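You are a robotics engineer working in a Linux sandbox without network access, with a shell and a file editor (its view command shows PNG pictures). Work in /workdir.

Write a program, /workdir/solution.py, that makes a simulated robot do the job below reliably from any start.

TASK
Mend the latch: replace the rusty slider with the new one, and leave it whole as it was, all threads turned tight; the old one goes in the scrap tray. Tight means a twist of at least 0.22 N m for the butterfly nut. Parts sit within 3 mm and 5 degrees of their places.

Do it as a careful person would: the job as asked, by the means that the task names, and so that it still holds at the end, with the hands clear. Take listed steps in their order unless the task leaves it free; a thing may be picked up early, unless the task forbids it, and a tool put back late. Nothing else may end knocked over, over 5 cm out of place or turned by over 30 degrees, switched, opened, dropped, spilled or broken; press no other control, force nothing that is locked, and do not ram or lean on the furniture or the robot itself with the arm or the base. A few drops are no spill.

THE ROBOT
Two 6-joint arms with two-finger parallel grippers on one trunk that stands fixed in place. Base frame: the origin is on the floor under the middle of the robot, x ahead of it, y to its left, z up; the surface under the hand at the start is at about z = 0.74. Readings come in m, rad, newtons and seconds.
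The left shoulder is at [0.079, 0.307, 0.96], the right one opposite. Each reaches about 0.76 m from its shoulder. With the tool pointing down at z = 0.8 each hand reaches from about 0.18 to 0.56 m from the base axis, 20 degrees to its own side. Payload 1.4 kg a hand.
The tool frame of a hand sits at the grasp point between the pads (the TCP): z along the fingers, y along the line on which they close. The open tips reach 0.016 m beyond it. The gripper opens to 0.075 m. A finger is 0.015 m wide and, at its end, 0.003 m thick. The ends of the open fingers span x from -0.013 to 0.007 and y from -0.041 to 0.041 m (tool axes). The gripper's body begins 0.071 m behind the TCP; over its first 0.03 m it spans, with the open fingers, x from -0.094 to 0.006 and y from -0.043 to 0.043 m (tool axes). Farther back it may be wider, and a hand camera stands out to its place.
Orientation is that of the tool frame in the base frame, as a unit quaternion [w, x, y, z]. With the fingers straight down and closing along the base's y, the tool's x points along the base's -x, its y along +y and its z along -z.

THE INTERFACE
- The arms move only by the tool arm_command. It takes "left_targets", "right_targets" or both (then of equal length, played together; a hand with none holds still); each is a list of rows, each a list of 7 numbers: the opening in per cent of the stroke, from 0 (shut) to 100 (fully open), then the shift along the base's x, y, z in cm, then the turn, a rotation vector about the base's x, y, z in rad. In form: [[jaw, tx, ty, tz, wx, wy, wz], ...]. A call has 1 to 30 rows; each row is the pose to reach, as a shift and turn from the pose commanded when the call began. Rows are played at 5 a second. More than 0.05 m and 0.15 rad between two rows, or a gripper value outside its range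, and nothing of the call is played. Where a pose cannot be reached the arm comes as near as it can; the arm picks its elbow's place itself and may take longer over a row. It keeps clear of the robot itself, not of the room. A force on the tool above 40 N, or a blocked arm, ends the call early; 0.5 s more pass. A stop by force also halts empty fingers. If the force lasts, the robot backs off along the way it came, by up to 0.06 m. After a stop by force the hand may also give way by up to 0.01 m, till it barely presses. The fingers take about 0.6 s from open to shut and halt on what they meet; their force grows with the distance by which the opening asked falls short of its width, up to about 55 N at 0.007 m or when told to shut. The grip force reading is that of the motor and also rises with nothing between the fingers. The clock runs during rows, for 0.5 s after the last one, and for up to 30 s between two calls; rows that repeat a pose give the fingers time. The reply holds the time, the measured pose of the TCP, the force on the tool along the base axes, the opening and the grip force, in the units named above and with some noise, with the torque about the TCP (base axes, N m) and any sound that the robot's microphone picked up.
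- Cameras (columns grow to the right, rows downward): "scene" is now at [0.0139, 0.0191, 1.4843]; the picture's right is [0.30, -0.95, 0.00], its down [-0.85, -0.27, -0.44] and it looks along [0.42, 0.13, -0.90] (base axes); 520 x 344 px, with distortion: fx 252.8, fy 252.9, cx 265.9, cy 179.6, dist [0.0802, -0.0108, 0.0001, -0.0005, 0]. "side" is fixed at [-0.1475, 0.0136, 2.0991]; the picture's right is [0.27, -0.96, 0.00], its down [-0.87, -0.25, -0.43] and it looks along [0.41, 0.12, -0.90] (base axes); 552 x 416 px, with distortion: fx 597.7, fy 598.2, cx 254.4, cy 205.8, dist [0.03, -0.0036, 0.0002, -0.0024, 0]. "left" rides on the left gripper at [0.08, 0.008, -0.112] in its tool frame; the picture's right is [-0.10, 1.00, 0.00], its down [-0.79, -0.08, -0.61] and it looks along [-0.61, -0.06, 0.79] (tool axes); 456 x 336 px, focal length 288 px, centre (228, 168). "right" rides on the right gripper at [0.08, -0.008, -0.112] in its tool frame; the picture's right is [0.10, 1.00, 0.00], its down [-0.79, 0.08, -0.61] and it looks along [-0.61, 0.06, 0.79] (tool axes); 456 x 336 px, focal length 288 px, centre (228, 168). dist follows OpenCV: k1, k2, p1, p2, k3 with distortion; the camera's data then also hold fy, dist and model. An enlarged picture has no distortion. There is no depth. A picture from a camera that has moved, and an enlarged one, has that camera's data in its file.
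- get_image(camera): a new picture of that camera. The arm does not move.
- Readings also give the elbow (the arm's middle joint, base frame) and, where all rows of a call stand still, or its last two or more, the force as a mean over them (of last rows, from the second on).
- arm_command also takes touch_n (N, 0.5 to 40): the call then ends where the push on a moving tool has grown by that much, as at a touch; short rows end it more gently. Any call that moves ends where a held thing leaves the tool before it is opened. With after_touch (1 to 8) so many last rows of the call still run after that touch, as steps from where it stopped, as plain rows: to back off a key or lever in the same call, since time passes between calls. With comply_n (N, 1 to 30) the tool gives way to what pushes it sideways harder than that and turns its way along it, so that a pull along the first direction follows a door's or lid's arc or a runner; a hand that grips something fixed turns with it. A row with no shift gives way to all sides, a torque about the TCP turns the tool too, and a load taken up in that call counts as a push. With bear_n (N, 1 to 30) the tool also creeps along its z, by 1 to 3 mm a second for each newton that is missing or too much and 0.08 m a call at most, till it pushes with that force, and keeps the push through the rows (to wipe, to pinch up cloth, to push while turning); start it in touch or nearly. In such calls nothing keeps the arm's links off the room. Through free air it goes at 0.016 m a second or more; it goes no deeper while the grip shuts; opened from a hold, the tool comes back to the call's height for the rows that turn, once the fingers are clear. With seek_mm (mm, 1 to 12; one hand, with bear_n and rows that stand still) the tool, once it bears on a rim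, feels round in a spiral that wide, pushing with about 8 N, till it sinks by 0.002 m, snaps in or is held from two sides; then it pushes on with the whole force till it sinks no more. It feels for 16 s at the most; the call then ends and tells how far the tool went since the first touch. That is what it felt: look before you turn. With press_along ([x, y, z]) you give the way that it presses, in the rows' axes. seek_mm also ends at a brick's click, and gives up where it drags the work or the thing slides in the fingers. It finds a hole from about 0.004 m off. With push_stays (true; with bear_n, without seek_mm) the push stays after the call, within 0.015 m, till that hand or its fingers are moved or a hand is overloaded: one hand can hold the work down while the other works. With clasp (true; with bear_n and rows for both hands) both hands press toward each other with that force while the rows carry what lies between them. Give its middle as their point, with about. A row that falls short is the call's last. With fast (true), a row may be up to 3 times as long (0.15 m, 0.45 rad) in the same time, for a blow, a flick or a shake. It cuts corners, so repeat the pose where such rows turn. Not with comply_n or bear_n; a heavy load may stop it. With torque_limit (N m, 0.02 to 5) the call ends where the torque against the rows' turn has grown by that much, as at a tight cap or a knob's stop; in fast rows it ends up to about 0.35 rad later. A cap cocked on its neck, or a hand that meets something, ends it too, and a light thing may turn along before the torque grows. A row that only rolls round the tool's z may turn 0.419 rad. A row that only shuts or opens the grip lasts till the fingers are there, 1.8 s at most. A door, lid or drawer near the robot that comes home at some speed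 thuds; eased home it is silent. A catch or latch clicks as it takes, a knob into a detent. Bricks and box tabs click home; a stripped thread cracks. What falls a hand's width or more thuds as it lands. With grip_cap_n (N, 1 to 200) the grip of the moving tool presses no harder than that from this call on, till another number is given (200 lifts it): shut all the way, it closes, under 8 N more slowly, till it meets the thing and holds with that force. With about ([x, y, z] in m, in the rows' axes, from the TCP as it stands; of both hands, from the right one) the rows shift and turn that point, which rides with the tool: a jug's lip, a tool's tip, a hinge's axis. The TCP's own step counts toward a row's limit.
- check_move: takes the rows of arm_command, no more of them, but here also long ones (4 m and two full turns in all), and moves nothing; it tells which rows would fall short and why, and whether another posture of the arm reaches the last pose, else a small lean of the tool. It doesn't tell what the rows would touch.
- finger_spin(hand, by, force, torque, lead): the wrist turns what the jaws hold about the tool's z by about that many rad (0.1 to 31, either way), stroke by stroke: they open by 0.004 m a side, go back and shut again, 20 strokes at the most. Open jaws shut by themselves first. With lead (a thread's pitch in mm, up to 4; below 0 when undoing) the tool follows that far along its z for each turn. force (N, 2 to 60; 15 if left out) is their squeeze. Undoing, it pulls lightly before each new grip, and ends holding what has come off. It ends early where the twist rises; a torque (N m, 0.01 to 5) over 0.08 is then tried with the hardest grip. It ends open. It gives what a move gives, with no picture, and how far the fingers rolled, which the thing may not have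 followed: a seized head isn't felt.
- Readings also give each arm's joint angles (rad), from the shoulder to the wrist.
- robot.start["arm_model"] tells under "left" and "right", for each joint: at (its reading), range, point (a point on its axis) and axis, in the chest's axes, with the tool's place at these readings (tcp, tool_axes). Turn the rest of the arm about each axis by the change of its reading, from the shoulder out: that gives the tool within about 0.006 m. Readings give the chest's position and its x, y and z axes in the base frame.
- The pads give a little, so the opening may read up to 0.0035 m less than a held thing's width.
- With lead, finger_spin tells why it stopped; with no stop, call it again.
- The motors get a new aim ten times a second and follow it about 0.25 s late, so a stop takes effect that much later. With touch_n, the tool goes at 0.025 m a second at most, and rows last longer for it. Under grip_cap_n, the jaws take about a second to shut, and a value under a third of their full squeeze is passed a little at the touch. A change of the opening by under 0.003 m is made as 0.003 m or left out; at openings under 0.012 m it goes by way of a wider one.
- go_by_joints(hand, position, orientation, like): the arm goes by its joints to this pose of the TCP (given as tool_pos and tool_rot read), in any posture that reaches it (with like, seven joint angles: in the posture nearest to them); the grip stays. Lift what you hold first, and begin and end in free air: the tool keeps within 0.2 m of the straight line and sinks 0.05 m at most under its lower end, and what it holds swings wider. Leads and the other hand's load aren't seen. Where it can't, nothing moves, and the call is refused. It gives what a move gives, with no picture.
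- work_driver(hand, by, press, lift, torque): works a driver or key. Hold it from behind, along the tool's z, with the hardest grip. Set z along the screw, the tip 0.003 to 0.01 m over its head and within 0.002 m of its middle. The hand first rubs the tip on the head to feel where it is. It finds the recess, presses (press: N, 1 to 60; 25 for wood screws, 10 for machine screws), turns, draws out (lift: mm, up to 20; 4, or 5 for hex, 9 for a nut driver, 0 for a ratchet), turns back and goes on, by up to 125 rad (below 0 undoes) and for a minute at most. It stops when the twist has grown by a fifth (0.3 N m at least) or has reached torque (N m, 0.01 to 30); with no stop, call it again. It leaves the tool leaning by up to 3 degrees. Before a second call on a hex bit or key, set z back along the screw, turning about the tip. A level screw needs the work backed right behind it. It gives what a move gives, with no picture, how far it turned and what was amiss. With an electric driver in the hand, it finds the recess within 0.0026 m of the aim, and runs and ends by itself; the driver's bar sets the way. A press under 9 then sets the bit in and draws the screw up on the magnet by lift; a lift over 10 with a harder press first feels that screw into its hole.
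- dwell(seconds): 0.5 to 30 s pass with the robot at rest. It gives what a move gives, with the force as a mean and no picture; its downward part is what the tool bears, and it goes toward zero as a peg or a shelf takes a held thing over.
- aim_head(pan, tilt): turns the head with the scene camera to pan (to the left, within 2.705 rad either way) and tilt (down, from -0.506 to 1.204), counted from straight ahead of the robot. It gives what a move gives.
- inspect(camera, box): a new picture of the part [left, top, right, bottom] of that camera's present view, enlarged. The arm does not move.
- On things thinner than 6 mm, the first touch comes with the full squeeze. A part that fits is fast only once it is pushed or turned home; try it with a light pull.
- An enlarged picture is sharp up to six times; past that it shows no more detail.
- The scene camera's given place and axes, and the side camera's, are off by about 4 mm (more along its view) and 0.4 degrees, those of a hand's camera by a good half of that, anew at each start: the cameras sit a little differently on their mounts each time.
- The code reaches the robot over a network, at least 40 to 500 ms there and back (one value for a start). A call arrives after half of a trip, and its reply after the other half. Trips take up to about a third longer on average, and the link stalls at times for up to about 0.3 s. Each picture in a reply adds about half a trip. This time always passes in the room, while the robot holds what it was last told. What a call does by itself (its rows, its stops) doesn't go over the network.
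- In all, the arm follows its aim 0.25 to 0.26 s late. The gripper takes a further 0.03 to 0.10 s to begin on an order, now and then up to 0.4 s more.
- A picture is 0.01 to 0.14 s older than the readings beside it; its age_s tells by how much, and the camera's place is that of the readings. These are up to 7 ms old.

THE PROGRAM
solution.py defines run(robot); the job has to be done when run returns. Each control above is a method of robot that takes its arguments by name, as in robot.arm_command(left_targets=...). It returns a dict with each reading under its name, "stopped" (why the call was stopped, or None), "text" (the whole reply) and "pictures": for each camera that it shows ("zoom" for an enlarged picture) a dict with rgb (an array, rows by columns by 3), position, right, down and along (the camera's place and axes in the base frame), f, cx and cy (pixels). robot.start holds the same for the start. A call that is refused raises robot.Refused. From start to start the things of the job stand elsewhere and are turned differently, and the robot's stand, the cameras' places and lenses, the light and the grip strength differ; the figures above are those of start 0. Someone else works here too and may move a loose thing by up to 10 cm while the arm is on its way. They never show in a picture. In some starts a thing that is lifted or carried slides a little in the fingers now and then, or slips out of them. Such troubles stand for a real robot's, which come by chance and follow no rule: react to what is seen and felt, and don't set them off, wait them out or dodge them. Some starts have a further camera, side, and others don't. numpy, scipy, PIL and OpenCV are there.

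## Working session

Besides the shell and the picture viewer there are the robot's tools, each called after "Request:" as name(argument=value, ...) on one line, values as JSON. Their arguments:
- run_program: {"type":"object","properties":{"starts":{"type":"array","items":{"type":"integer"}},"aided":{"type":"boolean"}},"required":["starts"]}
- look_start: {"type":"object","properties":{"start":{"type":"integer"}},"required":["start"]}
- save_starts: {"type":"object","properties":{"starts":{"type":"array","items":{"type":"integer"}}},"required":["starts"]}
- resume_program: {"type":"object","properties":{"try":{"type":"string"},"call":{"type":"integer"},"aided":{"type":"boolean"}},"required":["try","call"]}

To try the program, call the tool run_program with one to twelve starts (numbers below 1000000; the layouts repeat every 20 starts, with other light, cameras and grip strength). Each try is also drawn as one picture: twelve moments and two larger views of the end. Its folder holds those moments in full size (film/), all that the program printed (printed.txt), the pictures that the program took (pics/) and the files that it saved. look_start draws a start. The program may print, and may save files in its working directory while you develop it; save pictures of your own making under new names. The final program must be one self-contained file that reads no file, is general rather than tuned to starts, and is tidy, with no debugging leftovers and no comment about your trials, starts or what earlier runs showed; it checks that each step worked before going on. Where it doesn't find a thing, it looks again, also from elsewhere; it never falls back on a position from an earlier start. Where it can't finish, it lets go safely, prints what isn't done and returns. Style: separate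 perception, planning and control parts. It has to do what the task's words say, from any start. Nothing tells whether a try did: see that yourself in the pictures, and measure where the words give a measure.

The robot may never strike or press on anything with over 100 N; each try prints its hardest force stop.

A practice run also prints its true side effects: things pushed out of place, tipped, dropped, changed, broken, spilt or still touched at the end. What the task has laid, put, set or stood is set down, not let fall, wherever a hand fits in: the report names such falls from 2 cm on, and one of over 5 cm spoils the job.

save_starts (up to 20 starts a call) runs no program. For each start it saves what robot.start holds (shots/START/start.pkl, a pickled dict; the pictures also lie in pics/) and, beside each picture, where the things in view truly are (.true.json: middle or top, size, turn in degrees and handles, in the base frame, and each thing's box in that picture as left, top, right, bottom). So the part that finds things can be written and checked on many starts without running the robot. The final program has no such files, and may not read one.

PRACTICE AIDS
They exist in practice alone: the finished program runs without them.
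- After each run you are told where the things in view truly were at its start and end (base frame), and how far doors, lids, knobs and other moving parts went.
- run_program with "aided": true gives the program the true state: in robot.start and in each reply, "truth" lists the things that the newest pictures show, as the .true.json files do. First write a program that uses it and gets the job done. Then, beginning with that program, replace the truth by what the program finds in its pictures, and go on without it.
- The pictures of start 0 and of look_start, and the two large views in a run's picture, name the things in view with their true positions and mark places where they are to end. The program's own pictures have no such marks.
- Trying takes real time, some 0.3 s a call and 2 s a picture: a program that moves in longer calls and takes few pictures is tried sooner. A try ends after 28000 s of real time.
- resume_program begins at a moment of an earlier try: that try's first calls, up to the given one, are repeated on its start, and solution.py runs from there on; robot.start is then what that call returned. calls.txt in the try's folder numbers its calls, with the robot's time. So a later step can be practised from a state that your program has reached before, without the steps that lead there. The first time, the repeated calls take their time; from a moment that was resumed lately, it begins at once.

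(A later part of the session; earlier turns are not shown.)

```bash
cd /workdir; cat src/t_job.py
```

```text
# ======================================================================================
# Control 3: the job
# ======================================================================================

class Job:
    """With lock and pin out, a slider runs free under the cover, so the cover stays on."""

    TRIES = 5

    def __init__(self, robot):
        self.scene = Scene()
        self.lookout = Lookout(robot, self.scene)
        self.hands = {side: Hand(robot, side, self.scene) for side in ("left", "right")}
        self.planner = Planner(self.scene, {side: hand.arm.chain for side, hand in self.hands.items()})
        self.right = set()  # what has been felt or seen to be right

    def open_steps(self):
        """What is still to do, in its order, as (words, method, arguments)."""
        def step(wanted, words, method, *arguments):
            return [(words, method, arguments)] if wanted else []
        right, carrier = self.right, self.scene.carrier
        swapping = "new slider" not in right
        return (step(swapping and "room" not in right, "making room for the sliders", self.make_room)
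                + step(swapping and carrier("lock") != "holder", "taking the lock out", self.put_into, "holder", "lock")
                + step(swapping and carrier("pin") != "holder", "taking the pin out", self.put_into, "holder", "pin")
                + step(carrier("rusty slider") != "tray", "scrapping the rusty slider", self.put_into, "tray", "rusty slider")
                + step(swapping, "fitting the new slider", self.fit_slider)
                + step("pin" not in right, "fitting the pin", self.fit_peg, "pin")
                + step(NUTS[0] not in right, "tightening the first nut", self.tighten, NUTS[0])
                + step(NUTS[1] not in right, "tightening the second nut", self.tighten, NUTS[1])
                + step("lock" not in right, "fitting the lock", self.fit_peg, "lock")
                + step("all" not in right, "the last look", self.check))

    def run(self):
        failures, sure = Counter(), False
        while self.open_steps() and max(failures.values(), default=0) < self.TRIES:
            words = self.open_steps()[0][0]
            try:
                if not sure:
                    self.survey()
                words, method, arguments = self.open_steps()[0]
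                method(*arguments)
                sure = True
            except Trouble as trouble:
                print(f"Trouble in {words}: {trouble}.")
                failures[words] += 1
                sure = False
        self.free_hands()
        undone = [words for words, _, _ in self.open_steps()]
        print(f"Not done: {', '.join(undone)}." if undone else "The latch is mended.")

    def hand(self, side):
        """The hand that is to work next; the other one gets out of its way."""
        for other in self.hands.keys() - {side}:
            self.hands[other].park()
        return self.hands[side]

    def holding(self, name):
        return next((hand for hand in self.hands.values() if hand.load == name), None)

    def free_hands(self):
        for hand in self.hands.values():
            if not hand.parked:
                hand.break_off()
                hand.park()

    def survey(self):
        self.free_hands()
        self.right.discard("room")
        loose = [name for name in ("plate", "tray", *LEAFLETS, "holder", *SLIDERS)
                 if not self.scene.carrier(name) and not self.holding(name)]
        missing = set(self.lookout.survey(loose)) - set(LEAFLETS)
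        missing |= {peg for peg in PEGS if not self.scene.knows(peg) and not self.holding(peg)}
        if missing:
            raise Trouble(f"the {' and the '.join(sorted(missing))} cannot be found")

    def move(self, name, side, grip, spot):
        """Take a thing from where it is to a spot."""
        hand, source = self.hand(side), self.scene.carrier(name)
        if not hand.load:
            hand.reach_round(name, grip)
            if name in SLIDERS and source == "plate":
                hand.shove(name, 16 * MM - SLIDE)
            hand.take(name)
            if name == "holder":
                return hand.drag(spot)
            if name in PEGS:
                hand.draw_peg(source)
            elif source == "plate":
                hand.draw_slider(self.scene.pose("plate") @ SEATS[name])
            else:
                hand.rise()
        end = self.planner.poses(name, spot)[0]
        if name in PEGS:
            hand.insert_peg(spot, end)
            if spot.carrier == "plate":
                hand.push_home(end)
            else:
                hand.leave(spot)
            hand.look_at_part(name, [0.5 * MM, 0.5 * MM, 3 * MM] + [0.3 * DEG] * 3)
        elif spot.carrier == "plate":
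            hand.enter_slider(end)
        else:
            hand.set_down(spot, end)

    def bring(self, name, goals):
        """Take a thing to one of the goals, by way of the table where one grip does not serve."""
        for _ in range(6):
            hand = self.holding(name)
            held = hand and (hand.arm.side, hand.grip._replace(pose=inv(hand.hold)))
            side, grip, spot = self.planner.next_move(name, goals, held)
            self.move(name, side, grip, spot)
            if any(spot is goal for goal in goals):
                return
        raise Trouble(f"the {name} gets no nearer to its place")

    def put_into(self, carrier, name):
        self.bring(name, self.planner.goals(name, carrier))

    def make_room(self):
        goals = self.planner.holder_goals()
        if goals and not any(hand.load for hand in self.hands.values()):
            self.bring("holder", goals)
        self.right.add("room")

    def work_on(self, name):
        side, grip, cost = self.planner.choose_grip(name)
        if cost == np.inf:
            raise Trouble(f"no hand gets at the {name}")
        return self.hand(side), grip

    def fit_slider(self):
        name = "new slider"
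        if self.scene.carrier(name) != "plate":
            self.put_into("plate", name)
        hand, grip = self.work_on(name)
        hand.reach_round(name, grip)
        hand.shove(name, -2 * MM)
        hand.take(name)
        hand.seat_slider(self.scene.pose("plate") @ SEATS[name])
        self.right.add(name)

    def fit_peg(self, name):
        self.put_into("plate", name)
        self.right.add(name)

    def tighten(self, nut):
        for _ in range(12):
            hand, grip = self.work_on(nut)
            if hand.turn_nut(nut, grip):
                return self.right.add(nut)
        raise Trouble(f"the {nut} does not get tight")

    def check(self):
        self.survey()
        self.right.add("all")


def run(robot):
    Job(robot).run()
```

```bash
cd /workdir; cat src/o_plan.py
```

```text
# ======================================================================================
# Planning 3: which hand takes a thing how, and where it is put down on the way
# ======================================================================================

Grip = namedtuple("Grip", "pose width opening cost")  # the hand's pose in the thing's frame
Spot = namedtuple("Spot", "carrier place cost", defaults=[0.0])  # a pose in a carrier, or (None) on the table
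HOVER = 48 * MM  # a hand comes and goes this far above its grip


def grips_for(name):
    def family(middle, depth, turns, width, opening, leans=(0, -10, 10, -20, 20, -30, 30, -40), cost=0.0):
        return [Grip(shift(*(middle + UP * abs(lean) / 12) * MM) @ spin(turn * DEG) @ pitch(lean * DEG) @ shift(z=-depth * MM),
                     width * MM, opening * MM, cost + (lean / 35) ** 2) for turn in turns for lean in leans]
    if name in SLIDERS:
        return family((-102, 0, 23), 10, (90, -90), 6, 26) + family((-7, 0, 7), 6.2, (0, 180), 30, 48, (0, -15, 15, -30), 2.0)
    if name in NUTS:
        return family((0, 0, 17), 7, (90, -90), 38, 55, (0, -10, 10, -20, 20))
    return {"lock": family((0, 0, 46), 7.5, range(0, 360, 15), 24, 40), "pin": family((0, 0, 31), 7.5, range(0, 360, 15), 15, 32),
            "holder": family((0, 0, 30), 10, (0, 180), 60, 75)}[name]


def opening_at(spot, grip):
    return grip.width + 10 * MM if spot.carrier == "tray" else grip.opening


def passage(name, spot):
    """The poses, in the spot's carrier, through which a thing is taken from a spot into free air."""
    poses = [spot.place]
    if name in NUTS:
        return [spot.place @ spin(-angle) for angle in (0, 0.4, 0.8)] + [shift(z=HOVER) @ spot.place @ spin(-0.6)]
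    if name in SLIDERS and spot.carrier == "plate":
        poses = [SEATS[name] @ shift(-part * SLIDE) for part in (0, 0.3, 0.6, 0.8, 1)]
    return poses + [shift(z=height) @ poses[-1] for height in (HOVER / 2, HOVER)]


class Planner:
    """Chooses hands, grips and resting places."""

    CHANGE = 3.0  # the cost of putting a thing down and taking it anew
    SPARE = 6 * MM  # how far from its resting place a thing may come to lie

    def __init__(self, scene, chains):
        self.scene, self.chains = scene, chains

    def poses(self, name, spot):
        return (self.scene.pose(spot.carrier) if spot.carrier else np.eye(4)) @ np.array(passage(name, spot))

    def rests(self, name, xs, ys, yaws):
        """Those of a grid of poses at which a thing finds room on the table."""
        free = self.scene.ground.copy()
        for shape, T in self.scene.others(name, "robot"):
            corners = (apply(T, np.vstack(shape.corners))[:, 1::-1] - (Chart.YS[0], Chart.XS[0])) / Chart.GRAIN
            cv2.fillConvexPoly(free, cv2.convexHull(np.rint(corners).astype(np.int32)), 0)
        x, y, yaw = (a.reshape(-1, 1) for a in np.meshgrid(xs, ys, yaws))
        half_length, half_width = SHAPES[name].points[:, :2].max(0)
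        along = np.linspace(-1, 1, 9) * (half_length - 0.6 * half_width)
        margin = Chart.at(Chart.depths(free), x + along * np.cos(yaw), y + along * np.sin(yaw)).min(1) - half_width
        return [Spot(None, pose((x[i, 0], y[i, 0], TABLE), (0, 0, yaw[i, 0])), max(0, 1.6 - margin[i] / (20 * MM)))
                for i in np.flatnonzero(margin > 11 * MM)]

    def reach_costs(self, poses, ways, spare=0.0):
        """For things' passages (n, m, 4, 4) and each (side, grip): how hard the arm has to stretch."""
        room = np.array([self.chains[side].room(poses @ grip.pose).min(1) for side, grip in ways]).T
        return np.where(room > 0.09 + 6 * spare, (np.maximum(0.32 - room, 0) / 0.14) ** 2, np.inf)

    def clutter_cost(self, name, spot, side, grip, space, spare=0.0):
        """How narrowly hand and thing pass the other things at a spot."""
        poses, chain, opening = self.poses(name, spot), self.chains[side], opening_at(spot, grip)
        if min(space.around_hand(chain, T @ grip.pose, opening) for T in [*poses, shift(z=HOVER) @ poses[0]]) < 0.5 * MM:
            return np.inf
        space = Space(self.scene.others(name, spot.carrier)) if spot.carrier else space
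        least = min(min(space.around_hand(chain, T @ grip.pose, opening), space.around_thing(name, T)) for T in poses)
        return np.inf if least < 3 * MM + spare else (max(0, 15 * MM - least) / (8 * MM)) ** 2

    def choose_grip(self, name):
        """The best (side, grip) for working on a thing where it is, and its cost."""
        spot, space = Spot(*self.scene.places[name]), Space(self.scene.others(name))
        ways = list(itertools.product(self.chains, grips_for(name)))
        costs = self.reach_costs(self.poses(name, spot)[None], ways)[0] + [grip.cost for _, grip in ways]
        for k in np.flatnonzero(costs < np.inf):
            costs[k] += self.clutter_cost(name, spot, *ways[k], space)
        return (*ways[costs.argmin()], costs.min())

    def next_move(self, name, goals, held=None):
        """The first (side, grip, spot) of the cheapest chain of moves that takes a thing to one of the goals.

        held is the (side, grip) of a thing that is in a hand already."""
        ways, space = list(itertools.product(self.chains, grips_for(name))) + [held] * bool(held), Space(self.scene.others(name))
        groups = [goals[:1] if held else [Spot(*self.scene.places[name])], goals]
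        if name in SLIDERS:
            groups.append(self.rests(name, np.arange(0.2, 0.62, 0.02), np.arange(-0.36, 0.76, 0.015), np.arange(0, 360, 10) * DEG))
        spots = [spot for group in groups for spot in group]
        costs = np.vstack([self.reach_costs(np.array([self.poses(name, spot) for spot in group]), ways, spare)
                           for group, spare in zip(groups, (0, 0, self.SPARE)) if group])
        costs += np.add.outer([spot.cost for spot in spots], [grip.cost for _, grip in ways]) / 2
        checked = set()
        if held:
            costs[0, :-1], costs[0, -1], checked = np.inf, 0, {(0, len(ways) - 1)}
        while True:
            chain = self._cheapest(costs, len(goals))
            if not chain:
                raise Trouble(f"no hand can take the {name} where it has to go")
            unchecked = [pair for pair in chain if pair not in checked]
            if not unchecked:
                return (*ways[chain[1][1]], spots[chain[1][0]])
            for i, k in unchecked:
                costs[i, k] += self.clutter_cost(name, spots[i], *ways[k], space, self.SPARE * (i > len(goals)))
            checked.update(unchecked)

    def _cheapest(self, costs, goals):
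        """The (spot, way) pairs, taking and putting in turn, from spot 0 to one of the next few spots."""
        to_go = np.full(len(costs), np.inf)
        to_go[1:1 + goals] = 0
        stages = []
        for _ in range(4):
            putting = costs + to_go[:, None]
            taking = costs + putting.min(0)
            stages.append((taking, putting))
            to_go = np.minimum(to_go, taking.min(1) + self.CHANGE)
        chain, at = [], 0
        while to_go[0] < np.inf and not 1 <= at <= goals:
            taking, putting = stages.pop()
            way = taking[at].argmin()
            chain += [(at, way), (putting[:, way].argmin(), way)]
            at = chain[-1][0]
        return chain

    def goals(self, name, carrier):
        """The spots that a thing may end at in a carrier."""
        if carrier == "tray":
            return [Spot(carrier, shift(0, y * MM, 4 * MM) @ spin((way + turn) * DEG) @ shift(5 * MM), abs(y) / 20 + abs(turn) / 10)
                    for way in (0, 180) for y, turn in ((0, 0), (-14, 0), (14, 0), (0, -8), (0, 8))]
        if name in SLIDERS:
            return [Spot(carrier, SEATS[name])]
        place = HOLES[name] if carrier == "holder" else SEATS[name]
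        return [Spot(carrier, place @ spin(turn * DEG), 20.0 * (carrier == "plate" and turn > 0)) for turn in range(0, 360, 15)]

    def holder_goals(self):
        """If the holder, with the pegs in it, would be in the way of the sliders: spots near by where it is not."""
        name, here = "rusty slider", self.scene.pose("holder")
        finger = Space.FINGER + (0, grips_for(name)[0].opening / 2, 0)
        fingers = apply(grips_for(name)[0].pose, np.vstack([finger * (x, y, 1) for x in (-1, 1) for y in (-1, 1)]))
        swept = np.vstack([apply(T, np.vstack([fingers, SHAPES[name].points])) for T in self.poses(name, Spot("plate", SEATS[name]))])

        def clearance(T):
            return Space([(SHAPES["holder"], T)] + [(SHAPES[peg], T @ HOLES[peg]) for peg in PEGS]).clearance(swept)
        if clearance(here) > 8 * MM:
            return []
        steps = np.arange(-100, 101, 5) * MM
        spots = [spot._replace(cost=spot.cost + norm(gap(here, spot.place)[:3]) / (3 * MM))
                 for spot in self.rests("holder", here[0, 3] + steps, here[1, 3] + steps, [yaw_of(here)])]
        clear = (spot for spot in sorted(spots, key=lambda spot: spot.cost) if clearance(spot.place) > 12 * MM)
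        return list(itertools.islice(clear, 20))
```

```bash
cd /workdir; cat src/e_scene.py
```

```text
# ======================================================================================
# Perception 3: where the things are
# ======================================================================================

class Scene:
    """The things that are not in a hand: each lies free, or sits in a carrier and moves with it."""

    def __init__(self):
        self.places = {name: ("plate", seat) for name, seat in SEATS.items() if name != "new slider"}
        self.put("robot", shift(z=TABLE))
        self.ground = None  # a mask of the chart: where the table is clear of unknown things

    def put(self, name, T, carrier=None):
        self.places[name] = (carrier, T)

    def take(self, name):
        self.places.pop(name, None)

    def carrier(self, name):
        return self.places.get(name, (None,))[0]

    def root(self, name):
        return self.carrier(name) or name

    def knows(self, name):
        return self.root(name) in self.places

    def pose(self, name):
        carrier, T = self.places[name]
        return self.pose(carrier) @ T if carrier else T

    def group(self, name):
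        """A thing and all that sits in it, as (shape, pose in that thing's frame)."""
        return [(SHAPES[name], np.eye(4))] + [(SHAPES[part], T) for part, (carrier, T) in self.places.items()
                                              if carrier == name]

    def others(self, *names):
        """All but the named things and what sits in them, as (shape, pose)."""
        return [(SHAPES[name], self.pose(name)) for name in self.places
                if self.knows(name) and name not in names and self.root(name) not in names]

    def measure(self, name, view, eye, spread, covers=()):
        """Where a picture shows a part in its carrier's frame (spread is meant there); None if it is not to be seen."""
        carrier, place = self.places[name]
        back = inv(self.pose(carrier))
        covers = [(shape, back @ T) for shape, T in [*covers, *self.others(name)]]
        fit = Fit(view, back @ eye, self.group(name), place, spread, covers=covers)
        return fit.pose if fit.quality > 0.3 and fit.weakest > 0.2 else None


class Search:
    """Finds a part that has slipped, and may stand, lean or lie on anything."""

    def __init__(self, scene, name):
        self.scene, self.name, self.shape = scene, name, SHAPES[name]
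        self.space = Space(scene.others(name))

    def attitudes(self, near):
        if self.name in SLIDERS:
            turns = np.array(list(itertools.product(range(-24, 25, 3), (-13, 0, 13), (-18, 0, 18)))) * DEG
            return [spin(yaw_of(near) + yaw) @ pitch(nod) @ roll(heel) for yaw, nod, heel in turns]
        return [spin(2 * np.pi * k / count) @ pitch(tilt * DEG)
                for tilt, count in ((0, 1), (20, 8), (40, 14), (60, 20), (80, 24), (95, 24)) for k in range(count)]

    def landed(self, T, eye):
        """The pose T, moved along the line of sight to where the part first rests on something."""
        ray, points = unit(apply(T, self.shape.middle) - eye[:3, 3]), apply(T, np.vstack([self.shape.points, np.zeros(3)]))
        to_table = (TABLE - points[:, 2].min()) / ray[2]
        way = to_table + 60 * MM / ray[2]
        while way < to_table:
            room = self.space.clearance(points + way * ray + UP * MM) + 1 * MM
            if room < 0.2 * MM:
                return shift(*(way + 1.8 * MM / ray[2]) * ray) @ T
            way += room
        return shift(*to_table * ray) @ T

    def guesses(self, view, eye, near, reach):
        """Poses within reach of another one, the likeliest first."""
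        middle, found = apply(near, self.shape.middle), []
        scale = apply(inv(eye), middle)[2] / view.f
        reach = int(reach / scale)
        for turn in self.attitudes(near):
            T = shift(*middle) @ turn @ shift(*-self.shape.middle)
            _, pixels, normals = outline_in(view, inv(eye) @ T, *visible_edges(view, [(self.shape, np.eye(4))], inv(eye) @ T, spacing=4.0))
            scores = edge_scores(view, pixels, normals, reach) * np.minimum(1, 1.5 * colour_scores(view, self.name, inv(eye) @ T, reach))
            for v, u in np.argwhere((scores >= cv2.dilate(scores, np.ones((21, 21)))) & (scores > max(0.3, 0.8 * scores.max()))):
                found.append((scores[v, u], shift(*eye[:3, :2] @ (u - reach, v - reach) * scale) @ T))
        return [T for _, T in sorted(found, key=lambda item: -item[0])]

    def fit(self, view, eye, near, reach, covers=()):
        """The best fit's quality, and its pose."""
        spread = [2 * MM] * 3 + [7 * DEG, 7 * DEG, 7 * DEG if self.name in PEGS else 1 * DEG]
        guesses = [self.landed(T, eye) for T in self.guesses(view, eye, near, reach)[:6]]
        fits = [Fit(view, eye, [(self.shape, np.eye(4))], T, spread, apply(T, self.shape.middle), covers) for T in guesses]
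        return max(((fit.quality, self.landed(fit.pose, eye)) for fit in fits), key=lambda item: item[0], default=(0.0, near))


class Chart(View):
    """Views from one point, merged into one that looks straight down: rows run along x, columns along y."""

    GRAIN = 2 * MM
    XS, YS = np.arange(0.10, 1.20, GRAIN), np.arange(-0.60, 1.10, GRAIN)

    def __init__(self, views):
        ground = np.stack(np.meshgrid(self.XS, self.YS, TABLE, indexing="ij"), -1)[:, :, 0]
        rgb, seen = np.zeros(ground.shape, np.uint8), np.zeros(ground.shape[:2], bool)
        for view in views:
            pixels = view.pixels(apply(inv(view.eye), ground)).astype(np.float32)
            inside = view.shows(pixels.reshape(-1, 2)).reshape(seen.shape)
            rgb[inside] = cv2.remap(view.rgb, pixels, None, cv2.INTER_LINEAR)[inside]
            seen |= inside
        x, y, z = views[0].eye[:3, 3]
        super().__init__({"rgb": rgb, "f": (z - TABLE) / self.GRAIN, "position": (x, y, z),
                          "cx": (y - self.YS[0]) / self.GRAIN + 0.5, "cy": (x - self.XS[0]) / self.GRAIN + 0.5,
                          "right": (0, 1, 0), "down": (1, 0, 0), "along": (0, 0, -1)})
        self.blind = ~seen | self.covered_by([(SHAPES["robot"], shift(z=TABLE))])
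        self.bare = self._bare_table()
        self.table = cv2.fillConvexPoly(np.zeros_like(self.bare), cv2.convexHull(cv2.findNonZero(self.bare)), 1)

    def _bare_table(self):
        """The large patches that have the commonest hue of the space before the robot."""
        before = np.outer(np.abs(self.XS - 0.43) < 0.13, np.abs(self.YS - 0.2) < 0.5) & ~self.blind
        samples = self.hue[before][::41]
        common = samples[(np.linalg.norm(samples[:, None] - samples, axis=2) < 0.05).sum(1).argmax()]
        self.hue = self.hue - common
        alike = (np.linalg.norm(self.hue, axis=2) < 0.11).astype(np.uint8)
        _, labels, stats, _ = cv2.connectedComponentsWithStats(cv2.medianBlur(alike, 5))
        patches = [k for k in np.unique(labels[before]) if k and stats[k, cv2.CC_STAT_AREA] > 2000]
        if not patches:
            raise Trouble("the table is not to be seen")
        return np.isin(labels, patches).astype(np.uint8)

    @classmethod
    def depths(cls, mask):
        """How far each pixel lies inside a mask."""
        return cv2.distanceTransform(np.pad(mask, 1), cv2.DIST_L2, 5)[1:-1, 1:-1] * cls.GRAIN

    @classmethod
    def at(cls, image, x, y):
        rows, columns = np.rint((x - cls.XS[0]) / cls.GRAIN), np.rint((y - cls.YS[0]) / cls.GRAIN)
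        return image[rows.astype(int).clip(0, len(cls.XS) - 1), columns.astype(int).clip(0, len(cls.YS) - 1)]

    def covered_by(self, things, margin=3):
        return self.silhouette([(shape, inv(self.eye) @ T) for shape, T in things], margin) & ~self.blind

    def ground(self, known):
        """The part of the table that is bare but for the known things."""
        return self.table & (self.bare | self.covered_by(known, 5))

    def redness(self, T):
        """How much redder than the table a slider at this pose is."""
        x, y, _ = apply(T, np.outer(np.linspace(-30, 90, 25), (MM, 0, 0))).T
        return np.median(self.at(self.hue, x, y)[:, 0])

    def _scores(self, maps, parts, xs, ys, yaw):
        """How well both the lengthwise and the crosswise edges of a group are met, at each place."""
        points, tangents = visible_edges(self, parts, inv(self.eye) @ shift(xs.mean(), ys.mean(), TABLE) @ spin(yaw))
        met = ([], [])
        for i in np.linspace(0, len(points) - 1, 80).astype(int):
            x, y, z = apply(spin(yaw), points[i]) + UP * TABLE - self.eye[:3, 3]
            down, right = (xs[:, None] + x) / -z, (ys + y) / -z
            dx, dy, dz = apply(spin(yaw), tangents[i])
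            if abs(dz) > 0.1:
                dx, dy = np.float32(dx + down * dz), np.float32(dy + right * dz)
            rows = np.rint(down * self.f + self.cy).astype(int).clip(0, self.height - 1)
            columns = np.rint(right * self.f + self.cx).astype(int).clip(0, self.width - 1)
            met[int(abs(tangents[i, 1]) < 0.7)].append(maps.take((self.bins(-dx, dy) * self.height + rows) * self.width + columns))
        return np.sqrt(np.mean(met[0], axis=0) * np.mean(met[1], axis=0))

    def candidates(self, parts, known, count):
        """The poses on the table, beside the known things, at which a group's outline best meets the edges."""
        shape = parts[0][0]
        step = max(4 * MM, shape.radius / 30)
        xs, ys = np.arange(0.16, 0.86, step), np.arange(-0.46, 0.82, step)
        unknown = ~self.covered_by(known)
        maps = self.closeness(0.45 * step / self.GRAIN) * unknown
        possible = self.at(self.depths(self.table & unknown), xs[:, None], ys) > 0.5 * shape.points[:, :2].max(0).min()
        found = []
        for yaw in np.linspace(-np.pi, np.pi, 4 * int(0.57 * shape.radius / step + 4), endpoint=False):
            score = self._scores(maps, parts, xs, ys, yaw) * possible
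            peaks = np.argwhere((score >= cv2.dilate(score, np.ones((9, 9)))) & (score > 0.7 * score.max()))
            found += [(score[i, j], xs[i], ys[j], yaw) for i, j in peaks]
        kept = []
        for _, x, y, yaw in sorted(found, reverse=True)[:60 * count]:
            if all(np.hypot(x - a, y - b) > 20 * MM or abs(wrap(yaw - c, np.pi)) > 15 * DEG for a, b, c in kept):
                kept.append((x, y, yaw))
        return [shift(x, y, TABLE) @ spin(yaw) for x, y, yaw in kept[:count]]


class Lookout:
    """Finds and measures things with a camera that overlooks the table."""

    POSTS = (("scene", 0.35, 1.05), ("side", None, None), ("scene", -0.05, 1.2), ("scene", 0.7, 0.9))
    LIKELY, SURE = 0.42, 0.53  # qualities of a fit

    def __init__(self, robot, scene):
        self.robot, self.scene = robot, scene
        self.posts = [post for post in self.POSTS if post[0] in robot.start["pictures"]]
        self.post = self.wide = self.chart = None

    def go_to(self, post):
        camera, pan, tilt = post
        if post != self.post and pan is not None:
            self.robot.aim_head(pan=pan, tilt=tilt)
        self.post, self.wide = post, View(self.robot.get_image(camera=camera)["pictures"][camera])

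    def zoom(self, point, radius):
        wide, seen = self.wide, apply(inv(self.wide.eye), point)
        middle = cv2.projectPoints(seen[None], np.zeros(3), np.zeros(3), wide.lens, wide.dist)[0].ravel()
        box = wide.box(middle, radius * wide.f / seen[2])
        return View(self.robot.inspect(camera=self.post[0], box=box)["pictures"]["zoom"])

    def examine(self, name, guess):
        """Look closely for a thing near a guessed pose on the table, either way round: the fit's quality, and the pose."""
        if name in SLIDERS and (self.chart.redness(guess) > 0) != (name == "rusty slider"):
            return 0.0, guess
        view = self.zoom(guess[:3, 3] + UP * SHAPES[name].points[:, 2].mean(), SHAPES[name].radius + 10 * MM)
        spread = [6 * MM, 6 * MM, 6 * MM, 0.5 * DEG, 0.5 * DEG, 2 * DEG]
        fit = max((Fit(view, view.eye, self.scene.group(name), guess @ spin(turn), spread, covers=self.scene.others(name))
                   for turn in (0, np.pi)), key=lambda f: f.quality)
        eye, ray = view.eye[:3, 3], fit.pose[:3, 3] - view.eye[:3, 3]
        return fit.quality, shift(*(eye + ray * (TABLE - eye[2]) / ray[2])) @ spin(yaw_of(fit.pose))

    def find(self, name):
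        best = self.LIKELY
        for guess in self.chart.candidates(self.scene.group(name), self.scene.others(name), 4):
            quality, T = self.examine(name, guess)
            if quality > best:
                best = quality
                self.scene.put(name, T)
            if best > self.SURE:
                break
        return self.scene.knows(name)

    def search(self, name, near):
        """Look for a part in any attitude around the pose where it last was: the fit's quality, and the pose."""
        search, middle, places = Search(self.scene, name), SHAPES[name].middle, []
        near = shift(z=TABLE + 30 * MM - apply(near, middle)[2]) @ near
        view, best = self.zoom(apply(near, middle), 0.17), (0.0, near)
        for guess in search.guesses(view, view.eye, near, 0.25 if name in PEGS else 0.06):
            if len(places) < 4 and best[0] < self.SURE and all(norm(apply(guess, middle) - place) > 25 * MM for place in places):
                places.append(apply(guess, middle))
                guess = search.landed(guess, view.eye)
                close = self.zoom(apply(guess, middle), SHAPES[name].radius + 10 * MM)
                best = max(best, search.fit(close, close.eye, guess, 12 * MM), key=lambda item: item[0])
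        return best

    def survey(self, names):
        """Find these things anew, from one post after another; returns those that were not found."""
        for name in names:
            self.scene.take(name)
        for post in self.posts:
            self.go_to(post)
            self.chart = Chart([self.wide] + [self.zoom((x, y, TABLE), 0.2) for x in (0.58, 0.32) for y in (-0.18, 0.58, 0.2)])
            names = [name for name in names if not self.find(name)]
            if post == self.posts[0]:
                self.scene.ground = self.chart.ground(self.scene.others())
            if not names:
                break
        return names
```

```bash
cd /workdir; cat src/c_models.py src/d_fit.py src/f_handcam.py
```

```text
SLIDERS, PEGS = ("rusty slider", "new slider"), ("lock", "pin")
NUTS, LEAFLETS = ("first nut", "second nut"), ("first leaflet", "second leaflet")


def plate_shape():
    s = Shape().box(-150, 150, -88, 88, 0, 4.2).box(-105, 105, -72, 72, 15, 18)
    for y in (-61, 0, 61):
        s.box(-148.5, 148.5, y - 14.4, y + 14.4, 4.2, 14)
    for side in (-1, 1):
        s.circle(-92.2, 60 * side, 5, 18.8).circle(92.2, 60 * side, 5, 18.8)
        s.box(-60, 95.7, 15.7 * side, 19.8 * side, 18, 22)
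        s.cylinder(40, 52 * side, 3, 25, 38, foot=False)
    return s.circle(-28, 0, 4.5, 18)


def slider_shape():
    s = Shape().prism([(-105, -15), (98, -15), (105, -9), (105, 9), (98, 15), (-105, 15)], 0, 6)
    s.box(-105, -99, -15, 15, 6, 34)
    return s.outline([(-86, -5), (-41, -5), (-41, 5), (-86, 5)], 6).circle(20, 0, 9.5, 6)


def cover_shape():
    s = Shape().box(-28, 28, -67, 67, 0, 3.6)
    return s.cylinder(0, 0, 15, 3.6, 20).circle(0, 0, 8.3, 20)


def lock_shape():
    s = Shape(1.0).cylinder(0, 0, 8, 2.2, 35, top=False).cylinder(0, 0, 12.05, 36.5, 51.55)
    return s.circle(0, 0, 10.55, 53).circle(0, 0, 5.25, 53.15).circle(0, 0, 3, 53.15)


def pin_shape():
    s = Shape(1.0).cylinder(0, 0, 3.5, 1.85, 19, top=False).cylinder(0, 0, 9, 19.2, 21.3, top=False)
    return s.cylinder(0, 0, 7.2, 21.3, 38.3, foot=False)


def nut_shape():
    s = Shape(1.0).cylinder(0, 0, 8, 0, 10).circle(0, 0, 4.3, 10)
    for side in (-1, 1):
        s.solid([(side * x, y, z) for x, z in ((7, 2), (7, 11), (11, 22), (19, 22), (19, 11)) for y in (-2.5, 2.5)])
    return s


def holder_shape():
    return Shape().box(-55, 55, -30, 30, 0, 40).circle(26, 0, 9.2, 40).circle(-26, 0, 4.7, 40)


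def tray_shape():
    s = Shape(3.0)
    for side in (-1, 1):
        for inset, z in ((-0.5, 25), (2.5, 25), (-0.5, 1.5)):
            s.line((-112, (50 - inset) * side, z), (112, (50 - inset) * side, z))
            s.line(((125 - inset) * side, -38, z), ((125 - inset) * side, 38, z))
        s.block((-125, 125), (47.5 * side, 50 * side), (0, 25)).block((122.5 * side, 125 * side), (-50, 50), (0, 25))
    return s.block((-125, 125), (-50, 50), (0, 4))


def leaflet_shape():
    s = Shape(6.0).box(-97, 96, -210, 210, 0, 2, foot=False)
    s.solid([(x, y, z) for x, z in ((-96, 2), (56, 265), (60, 263), (-92, 2)) for y in (-210, 210)])
    s.line((60, -210, 263), (60, 210, 263)).line((-91.5, -210, 2.2), (-91.5, 210, 2.2))
    for side in (-1, 1):
        s.line((-96, 210 * side, 2), (56, 210 * side, 265)).line((-92, 210 * side, 2), (60, 210 * side, 263))
        s.line((90, 126 * side, 2), (29, 126 * side, 210))
        s.solid([(x, 126 * side + y, z) for x, z in ((90, 2), (29, 210), (-92, 2)) for y in (-1, 1)])
    return s


def robot_shape():
    """The deck that carries the arms, and their swivels."""
    s = Shape().block((-150, 155), (-445, 445), (115, 135))
    return s.block((0, 115), (255, 360), (135, 260)).block((0, 115), (-360, -255), (135, 260))


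def gripper_shape(width):
    """In the hand's frame: origin between the finger ends, z up the fingers, the camera toward -x."""
    s, half = Shape(1.0), width / 2 / MM
    for side in (-1, 1):
        def at(*corners):
            return [(x, side * (half + y), z) for x, y, z in corners]
        for path in (at((-6.55, 2, 0), (-6.55, 0, 0), (6.55, 0, 0), (40.5, 1.38, 40)),
                     at((-6.04, 3.38, 2), (-5.99, 7.71, 26.07), (-5.52, 18.44, 51))):
            for a, b in zip(path, path[1:]):
                s.line(a, b)
        waist = ((-7, 0, 26), (-6, 7.7, 26), (29, 0, 26), (29, 7.7, 26))
        s.solid(at((-6.5, 0, 0), (-6.5, 3, 0), (6.5, 0, 0), (6.5, 3, 0), *waist))
        s.solid(at(*waist, (-5.5, 19, 51), (-7, 1, 75), (-5, 23, 75), (70, 1, 75), (70, 23, 75)))
    return s.block((-7, 94), (-62, 62), (68, 120))


SHAPES = {"plate": plate_shape(), "cover": cover_shape(), "lock": lock_shape(), "pin": pin_shape(),
          "holder": holder_shape(), "tray": tray_shape(), **dict.fromkeys(NUTS, nut_shape()),
          **dict.fromkeys(SLIDERS, slider_shape()), **dict.fromkeys(LEAFLETS, leaflet_shape()),
          "robot": robot_shape()}

# Where each part sits in the whole latch, in the plate's frame (x toward the slider's tip).
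SEATS = {"cover": shift(40 * MM, 0, 25 * MM), "lock": shift(40 * MM, 0, 10 * MM), "pin": shift(-28 * MM, 0, 6 * MM),
         **{nut: shift(40 * MM, y * MM, 28.6 * MM) for nut, y in zip(NUTS, (-52, 52))},
         **dict.fromkeys(SLIDERS, shift(20 * MM, 0, 18 * MM))}
SLIDE = 121 * MM  # drawn back this far, a slider is clear of the cover

# The weight (N) of each thing that is carried, and where it acts.
WEIGHTS = {"lock": (1.5, UP * 32 * MM), "pin": (0.15, UP * 25 * MM), "holder": (1.8, UP * 20 * MM),
           **dict.fromkeys(SLIDERS, (2.9, np.array([-7, 0, 3]) * MM))}

# Where the pegs stand in the holder, and how far above its place a peg's foot passes the rim of a hole.
HOLES = {"lock": shift(26 * MM, 0, 5 * MM), "pin": shift(-26 * MM, 0, 21 * MM)}
RIMS = {("lock", "holder"): [35 * MM], ("lock", "plate"): [35 * MM, 14 * MM],
        ("pin", "holder"): [19 * MM], ("pin", "plate"): [18 * MM, 12 * MM]}

# The colour of each part, as ranges of redness and yellowness, and points of it that show that colour.
COLOURS = {"lock": ((0, 0.6), (0.33, 2)), "pin": ((0.55, 2), (-1, 0.35)),
           "rusty slider": ((0.3, 0.8), (0.05, 0.5)), "new slider": ((-1, 0.11), (-1, 0.13))}
HEARTS = {"lock": np.outer(np.arange(28, 48, 3), UP * MM), "pin": np.outer(np.arange(23, 37, 3), UP * MM),
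          **dict.fromkeys(SLIDERS, np.array(list(itertools.product(range(-90, 100, 12), (-10, 10), [6]))) * MM)}


# ======================================================================================
# Perception 2: pictures, and fitting shapes to the edges in them
# ======================================================================================

class View:
    """A picture with its pinhole camera. eye is the camera's pose as the robot reads it."""

    BINS = 12

    def __init__(self, picture):
        self.f, self.cx, self.cy = picture["f"], picture["cx"] - 0.5, picture["cy"] - 0.5
        self.rgb = np.ascontiguousarray(picture["rgb"], np.uint8)
        self.dist = np.array(picture.get("dist", np.zeros(5)), float)
        self.lens = np.array([[self.f, 0, self.cx], [0, picture.get("fy", self.f), self.cy], [0, 0, 1]])
        if self.dist.any():
            ideal = np.array([[self.f, 0, self.cx], [0, self.f, self.cy], [0, 0, 1]])
            self.rgb = cv2.undistort(self.rgb, self.lens, self.dist, None, ideal)
        self.height, self.width = self.rgb.shape[:2]
        axes = np.c_[picture["right"], picture["down"], picture["along"]]
        self.eye = pose(picture["position"], Rotation.from_matrix(axes).as_matrix())
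        self.blind = np.zeros((self.height, self.width), bool)
        r, g, b = cv2.split(cv2.GaussianBlur(self.rgb.astype(np.float32), (0, 0), 0.7))
        self.colour = cv2.merge([(r + g + b) / 3, 1.3 * (r - g), 0.8 * (g - b)])
        self.hue = cv2.GaussianBlur(np.dstack([np.log((r + 4) / (g + 4)), 0.7 * np.log((g + 4) / (b + 4))]), (0, 0), 0.7)
        level = cv2.GaussianBlur((r + g + b) / 3, (0, 0), 2.0)[..., None] + 25
        self.du = cv2.Sobel(self.colour, cv2.CV_32F, 1, 0, scale=1 / 8) / level
        self.dv = cv2.Sobel(self.colour, cv2.CV_32F, 0, 1, scale=1 / 8) / level
        self._closeness = {}

    def pixels(self, points):
        """Pixels of points given in the camera's frame."""
        return points[..., :2] / np.maximum(points[..., 2:], 1e-3) * self.f + (self.cx, self.cy)

    def rays(self, pixels):
        flat = (np.asarray(pixels, float) - (self.cx, self.cy)) / self.f
        return np.concatenate([flat, np.ones_like(flat[..., :1])], axis=-1)

    def shows(self, pixels, border=2):
        u, v = np.rint(pixels).astype(int).T
        inside = (u >= border) & (u < self.width - border) & (v >= border) & (v < self.height - border)
        return inside & ~self.blind[v.clip(0, self.height - 1), u.clip(0, self.width - 1)]

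    def box(self, middle, half):
        """A part of the picture, of the picture's shape, that reaches at least half pixels from middle each way."""
        size = np.array([self.width, self.height])
        half = size * np.clip(np.max(half / size), 1 / 12, 1 / 2)
        middle = np.clip(middle, half, size - half)
        return np.rint(np.r_[middle - half, middle + half]).astype(int).tolist()

    def silhouette(self, parts, margin=3):
        """The pixels on or near any of the (shape, pose in the camera)."""
        mask = np.zeros((self.height, self.width), np.uint8)
        for shape, T in parts:
            for corners in shape.corners:
                pixels = self.pixels(apply(T, corners)).clip(-9999, 9999)
                cv2.fillConvexPoly(mask, cv2.convexHull(np.rint(pixels).astype(np.int32)), 1)
        return cv2.dilate(mask, np.ones((2 * margin + 1,) * 2)) > 0

    def coloured(self, name):
        """A map that is 1 where the picture has a part's colour."""
        low, high = np.transpose(COLOURS[name])
        return ((self.hue > low) & (self.hue < high)).all(2).astype(np.float32)

    @staticmethod
    def clearness(contrast):
        return contrast ** 2 / (contrast ** 2 + 0.025 ** 2)

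    def edges_across(self, pixels, normals, reach):
        """Offsets and clearness (0 to 1) of the edges met along each normal, within reach."""
        steps = np.arange(-reach - 0.5, reach + 0.75, 0.5)
        at = (pixels[:, None] + steps[:, None] * normals[:, None]).astype(np.float32)
        du, dv = (cv2.remap(d, at[..., 0], at[..., 1], cv2.INTER_CUBIC) for d in (self.du, self.dv))
        nu, nv = normals[:, 0, None, None], normals[:, 1, None, None]
        across = np.linalg.norm(du * nu + dv * nv, axis=2)
        along = np.linalg.norm(dv * nu - du * nv, axis=2)
        before, here, after = across[:, :-2], across[:, 1:-1], across[:, 2:]
        peak = (here > before) & (here >= after)
        offsets = steps[1:-1] + 0.25 * ((after - before) / np.maximum(2 * here - before - after, 1e-9)).clip(-1, 1)
        aligned = (here ** 2 / (here ** 2 + along[:, 1:-1] ** 2 + 1e-12)) ** 4
        foremost = here / (cv2.dilate(here, np.ones((1, 11))) + 1e-9)
        return offsets, peak * aligned * self.clearness(here) * np.minimum(1, 2 * foremost) ** 2

    def bins(self, normal_u, normal_v):
        return np.rint(np.arctan2(normal_v, normal_u) * (self.BINS / np.pi)).astype(int) % self.BINS

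    def closeness(self, blur):
        """For each edge direction, a map of how near a clear edge of that direction is."""
        if blur not in self._closeness:
            uu, vv, uv = ((a * b).sum(2) for a, b in ((self.du, self.du), (self.dv, self.dv), (self.du, self.dv)))
            angle = 0.5 * np.arctan2(2 * uv, uu - vv)
            contrast = np.sqrt(np.hypot(uu - vv, 2 * uv))
            du, dv = ((contrast * f(angle) * 4000).astype(np.int16) for f in (np.cos, np.sin))
            edge = (cv2.Canny(du, dv, 60, 120, L2gradient=True) > 0) & ~self.blind
            maps = []
            for k in range(self.BINS):
                mine = edge & (np.abs(wrap(angle - k * np.pi / self.BINS, np.pi)) < np.pi / self.BINS)
                away = cv2.distanceTransform((~mine).astype(np.uint8), cv2.DIST_L2, 3).clip(0, 99)
                maps.append(np.where(self.blind, 0.4, np.exp(-0.5 * (away / blur) ** 2)))
            self._closeness[blur] = np.array(maps, np.float32)
        return self._closeness[blur]


def visible_edges(view, parts, T, covers=(), spacing=2.5, border=2):
    """Edge points and directions (own frame) of a group of (shape, pose) whose pose in the camera is T.

    covers are (shape, pose in the camera) of other things that may be in the way."""
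    eye = inv(T)[:3, 3]
    points, tangents = [], []
    for shape, P in parts:
        p, t = shape.edges(apply(inv(P), eye))
        p, t = apply(P, p), t @ P[:3, :3].T
        pixels = view.pixels(apply(T, p))
        length = np.linalg.norm(view.pixels(apply(T, p + t * shape.step * MM)) - pixels, axis=1)
        keep = np.diff(np.floor(np.cumsum(np.minimum(length / spacing, 1))), prepend=0) > 0
        keep &= view.shows(pixels, border) & (apply(T, p)[:, 2] > 0.03)
        points.append(p[keep])
        tangents.append(t[keep])
    points, tangents = np.vstack(points), np.vstack(tangents)
    hidden = np.zeros(len(points), bool)
    for shape, P in parts:
        hidden |= shape.hides(apply(inv(P), eye), apply(inv(P), points))
    for shape, P in covers:
        hidden |= shape.hides(inv(P)[:3, 3], apply(inv(P) @ T, points), 1.5 * MM)
    return points[~hidden], tangents[~hidden]


def outline_in(view, T, points, tangents):
    """Camera-frame points, their pixels and the normals of their edges in the picture."""
    seen = apply(T, points)
    pixels = view.pixels(seen)
    along = unit(view.pixels(apply(T, points + 1e-4 * tangents)) - pixels)
    return seen, pixels, np.c_[-along[:, 1], along[:, 0]]


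def slid_means(maps, layers, pixels, reach):
    """The mean of the maps' values at some pixels, each in its own layer, when slid by up to reach pixels each way."""
    total = np.zeros((2 * reach + 1,) * 2, np.float32)
    for k, (u, v) in zip(layers, np.rint(pixels).astype(int) - reach):
        part = maps[k, max(v, 0):max(v + len(total), 0), max(u, 0):max(u + len(total), 0)]
        total[max(-v, 0):, max(-u, 0):][:part.shape[0], :part.shape[1]] += part - 0.25
    return total / max(len(pixels), 1) + 0.25


def edge_scores(view, pixels, normals, reach):
    """How well an outline meets the picture's edges when it is slid about."""
    return slid_means(view.closeness(2.5), view.bins(*normals.T), pixels, reach)


def colour_scores(view, name, T, reach=0):
    """How much of a part, at pose T in the camera, shows its colour when it is slid about."""
    return slid_means(view.coloured(name)[None], itertools.repeat(0), view.pixels(apply(T, HEARTS[name])), reach)


class Fit:
    """The pose of a group of shapes that best explains a picture, starting from a guess.

    eye and guess are poses in one frame. spread holds how far the guess may be off: three shifts,
    and three turns about pivot, along that frame's axes. quality is the share of the count edge points
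    that meet an edge of the picture, and weakest that share for the direction of edges that fares worst."""

    def __init__(self, view, eye, parts, guess, spread, pivot=None, covers=()):
        self.view, self.parts, self.guess = view, parts, guess
        self.to_camera = inv(eye)
        self.pivot = shift(*(guess[:3, 3] if pivot is None else pivot))
        self.spread = np.asarray(spread, float)
        self.covers = [(shape, self.to_camera @ P) for shape, P in covers]
        self.step, self.quality, self.weakest, self.count = np.zeros(6), 0.0, 0.0, 0
        self._solve()
        self.pose = self._moved(self.step)

    def _moved(self, step):
        return nudged(self.pivot, step) @ inv(self.pivot) @ self.guess

    def _edges(self, step, spacing=2.5):
        return visible_edges(self.view, self.parts, self.to_camera @ self._moved(step), self.covers, spacing)

    def _outline(self, step, edges):
        """Pixels and normals of the edges, and how fast they move along the normals with the step."""
        T = self._moved(step)
        seen, pixels, normals = outline_in(self.view, self.to_camera @ T, *edges)
        way = np.c_[normals, -(normals * seen[:, :2]).sum(1) / seen[:, 2]] * self.view.f / seen[:, 2:]
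        way = way @ self.to_camera[:3, :3]
        lever = apply(T, edges[0]) - self.pivot[:3, 3] - step[:3]
        return pixels, normals, np.c_[way, np.cross(lever, way)]

    def _starts(self):
        """The likeliest rough steps, found by sliding the outline over the picture at several turns."""
        edges = self._edges(self.step, 5.0)
        if len(edges[0]) < 8:
            return []
        pixels, normals, rates = self._outline(self.step, edges)
        firmness = np.diag(len(pixels) * 4 / self.spread ** 2)
        per_pixel = np.linalg.solve(rates.T @ rates + firmness / 20, rates.T @ normals)
        slid = np.linalg.lstsq(normals, rates, rcond=1e-3)[0]
        reach = int(np.clip(2.8 * np.linalg.norm(slid * self.spread, axis=1).max(), 5, 90))
        wander = np.linalg.inv((slid * self.spread ** 2) @ slid.T + np.eye(2))
        grid = np.stack(np.meshgrid(*[np.arange(-reach, reach + 1)] * 2), axis=-1)
        cost = 0.006 * ((grid @ wander) * grid).sum(-1)
        warp = np.sqrt(np.mean((rates - normals @ slid) ** 2, axis=0)) * self.spread
        found = []
        for turn in np.linspace(-2.5, 2.5, 2 * min(int(warp[5] / 1.4 + 0.5), 8) + 3)[1:-1]:
            step = np.r_[np.zeros(5), turn * self.spread[5]]
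            moved, turned, _ = self._outline(step, edges)
            scores = edge_scores(self.view, moved, turned, reach) - cost - 0.006 * turn ** 2
            peaks = np.argwhere(scores >= cv2.dilate(scores, np.ones((7, 7))))
            found += [(scores[v, u], step + per_pixel @ grid[v, u]) for v, u in peaks]
        found.sort(key=lambda item: -item[0])
        return [step for score, step in found[:4] if score > 0.85 * found[0][0]]

    def _refine(self, step):
        for widths in ((4, 3, 3, 2), (2, 1.5, 1.5, 1.2), (1, 1, 1)):
            edges = self._edges(step)
            if len(edges[0]) < 8:
                return step, 0.0, 0.0, 0
            for width in widths:
                pixels, normals, rates = self._outline(step, edges)
                offsets, clearness = self.view.edges_across(pixels, normals, round(2.5 * width) + 1)
                pull = clearness * np.exp(-0.5 * (offsets / width) ** 2)
                offset = offsets[np.arange(len(pull)), pull.argmax(1)]
                weight = pull.max(1) ** 2 / (pull.sum(1) + 0.05)
                normal = rates.T @ (rates * weight[:, None]) / 9 + np.diag(self.spread ** -2)
                step = step + np.linalg.solve(normal, rates.T @ (weight * offset) / 9 - step / self.spread ** 2)
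        met = np.linalg.solve(normals.T @ normals + 0.1 * np.eye(2), normals.T @ (normals * weight[:, None]))
        return step, float(weight.mean()), float(np.linalg.eigvals(met).real.min()), len(weight)

    def _solve(self):
        tries = [self._refine(step) for step in self._starts()]
        if tries:
            self.step, self.quality, self.weakest, self.count = max(
                tries, key=lambda t: t[1] - 0.002 * np.sum((t[0] / self.spread) ** 2))


class HandCamera:
    """Tells where a hand truly is beside a thing, and how a thing sits in its fingers."""

    def __init__(self, robot, side, read):
        self.robot, self.side = robot, side
        self.first = View(robot.start["pictures"][side])
        self.given = self.mount = inv(read) @ self.first.eye  # its pose on the hand, as told and as measured

    def view(self, points=None):
        """A new picture; with points (hand's frame), enlarged around them."""
        if points is None:
            return View(self.robot.get_image(camera=self.side)["pictures"][self.side])
        pixels = self.first.pixels(apply(inv(self.mount), points))
        box = self.first.box((pixels.min(0) + pixels.max(0)) / 2, np.ptp(pixels, axis=0) / 2 + 18)
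        return View(self.robot.inspect(camera=self.side, box=box)["pictures"]["zoom"])

    def reading(self, view):
        """The hand's pose as the motors read it when the picture was taken."""
        return view.eye @ inv(self.given)

    def calibrate(self, width):
        """Measure on the fingers how the camera sits."""
        fingers = gripper_shape(width)
        fingers.solids = []
        view = self.view(fingers.points[fingers.points[:, 2] < 26 * MM])
        fit = Fit(view, self.given, [(fingers, np.eye(4))], np.eye(4), [3 * MM] * 3 + [0.12 * DEG] * 3)
        if fit.quality > 0.5:
            self.mount = inv(fit.pose) @ self.given
        return fit.quality > 0.5

    def locate(self, view, hand, parts, place, doubt, covers):
        """The hand's true pose, from the parts of a thing at a place; None if they are not there."""
        spread = np.array([4 * MM] * 3 + [1 * DEG, 1 * DEG, 1.3 * DEG]) * doubt
        fit = Fit(view, hand @ self.mount, parts, place, spread, hand[:3, 3], covers)
        sound = fit.count > 45 and fit.quality > 0.3 and fit.weakest > 0.22 and np.abs(fit.step / spread).max() < 4
        return place @ inv(fit.pose) @ hand if sound else None

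    def in_fingers(self, name, hold, width):
        """The pose of a held thing in the hand's frame, near the one expected; None if it is not there."""
        view = self.view(apply(hold, SHAPES[name].points) if name in PEGS else None)
        for doubt in (1, 4):
            spread = [2 * MM * doubt, 0.7 * MM, 2 * MM * doubt, 1 * DEG, 2.5 * DEG * doubt, 1 * DEG]
            fit = Fit(view, self.mount, [(SHAPES[name], np.eye(4))], hold, spread, UP * 6 * MM, [(gripper_shape(width), np.eye(4))])
            if fit.quality > 0.33:
                return fit.pose
        return None
```

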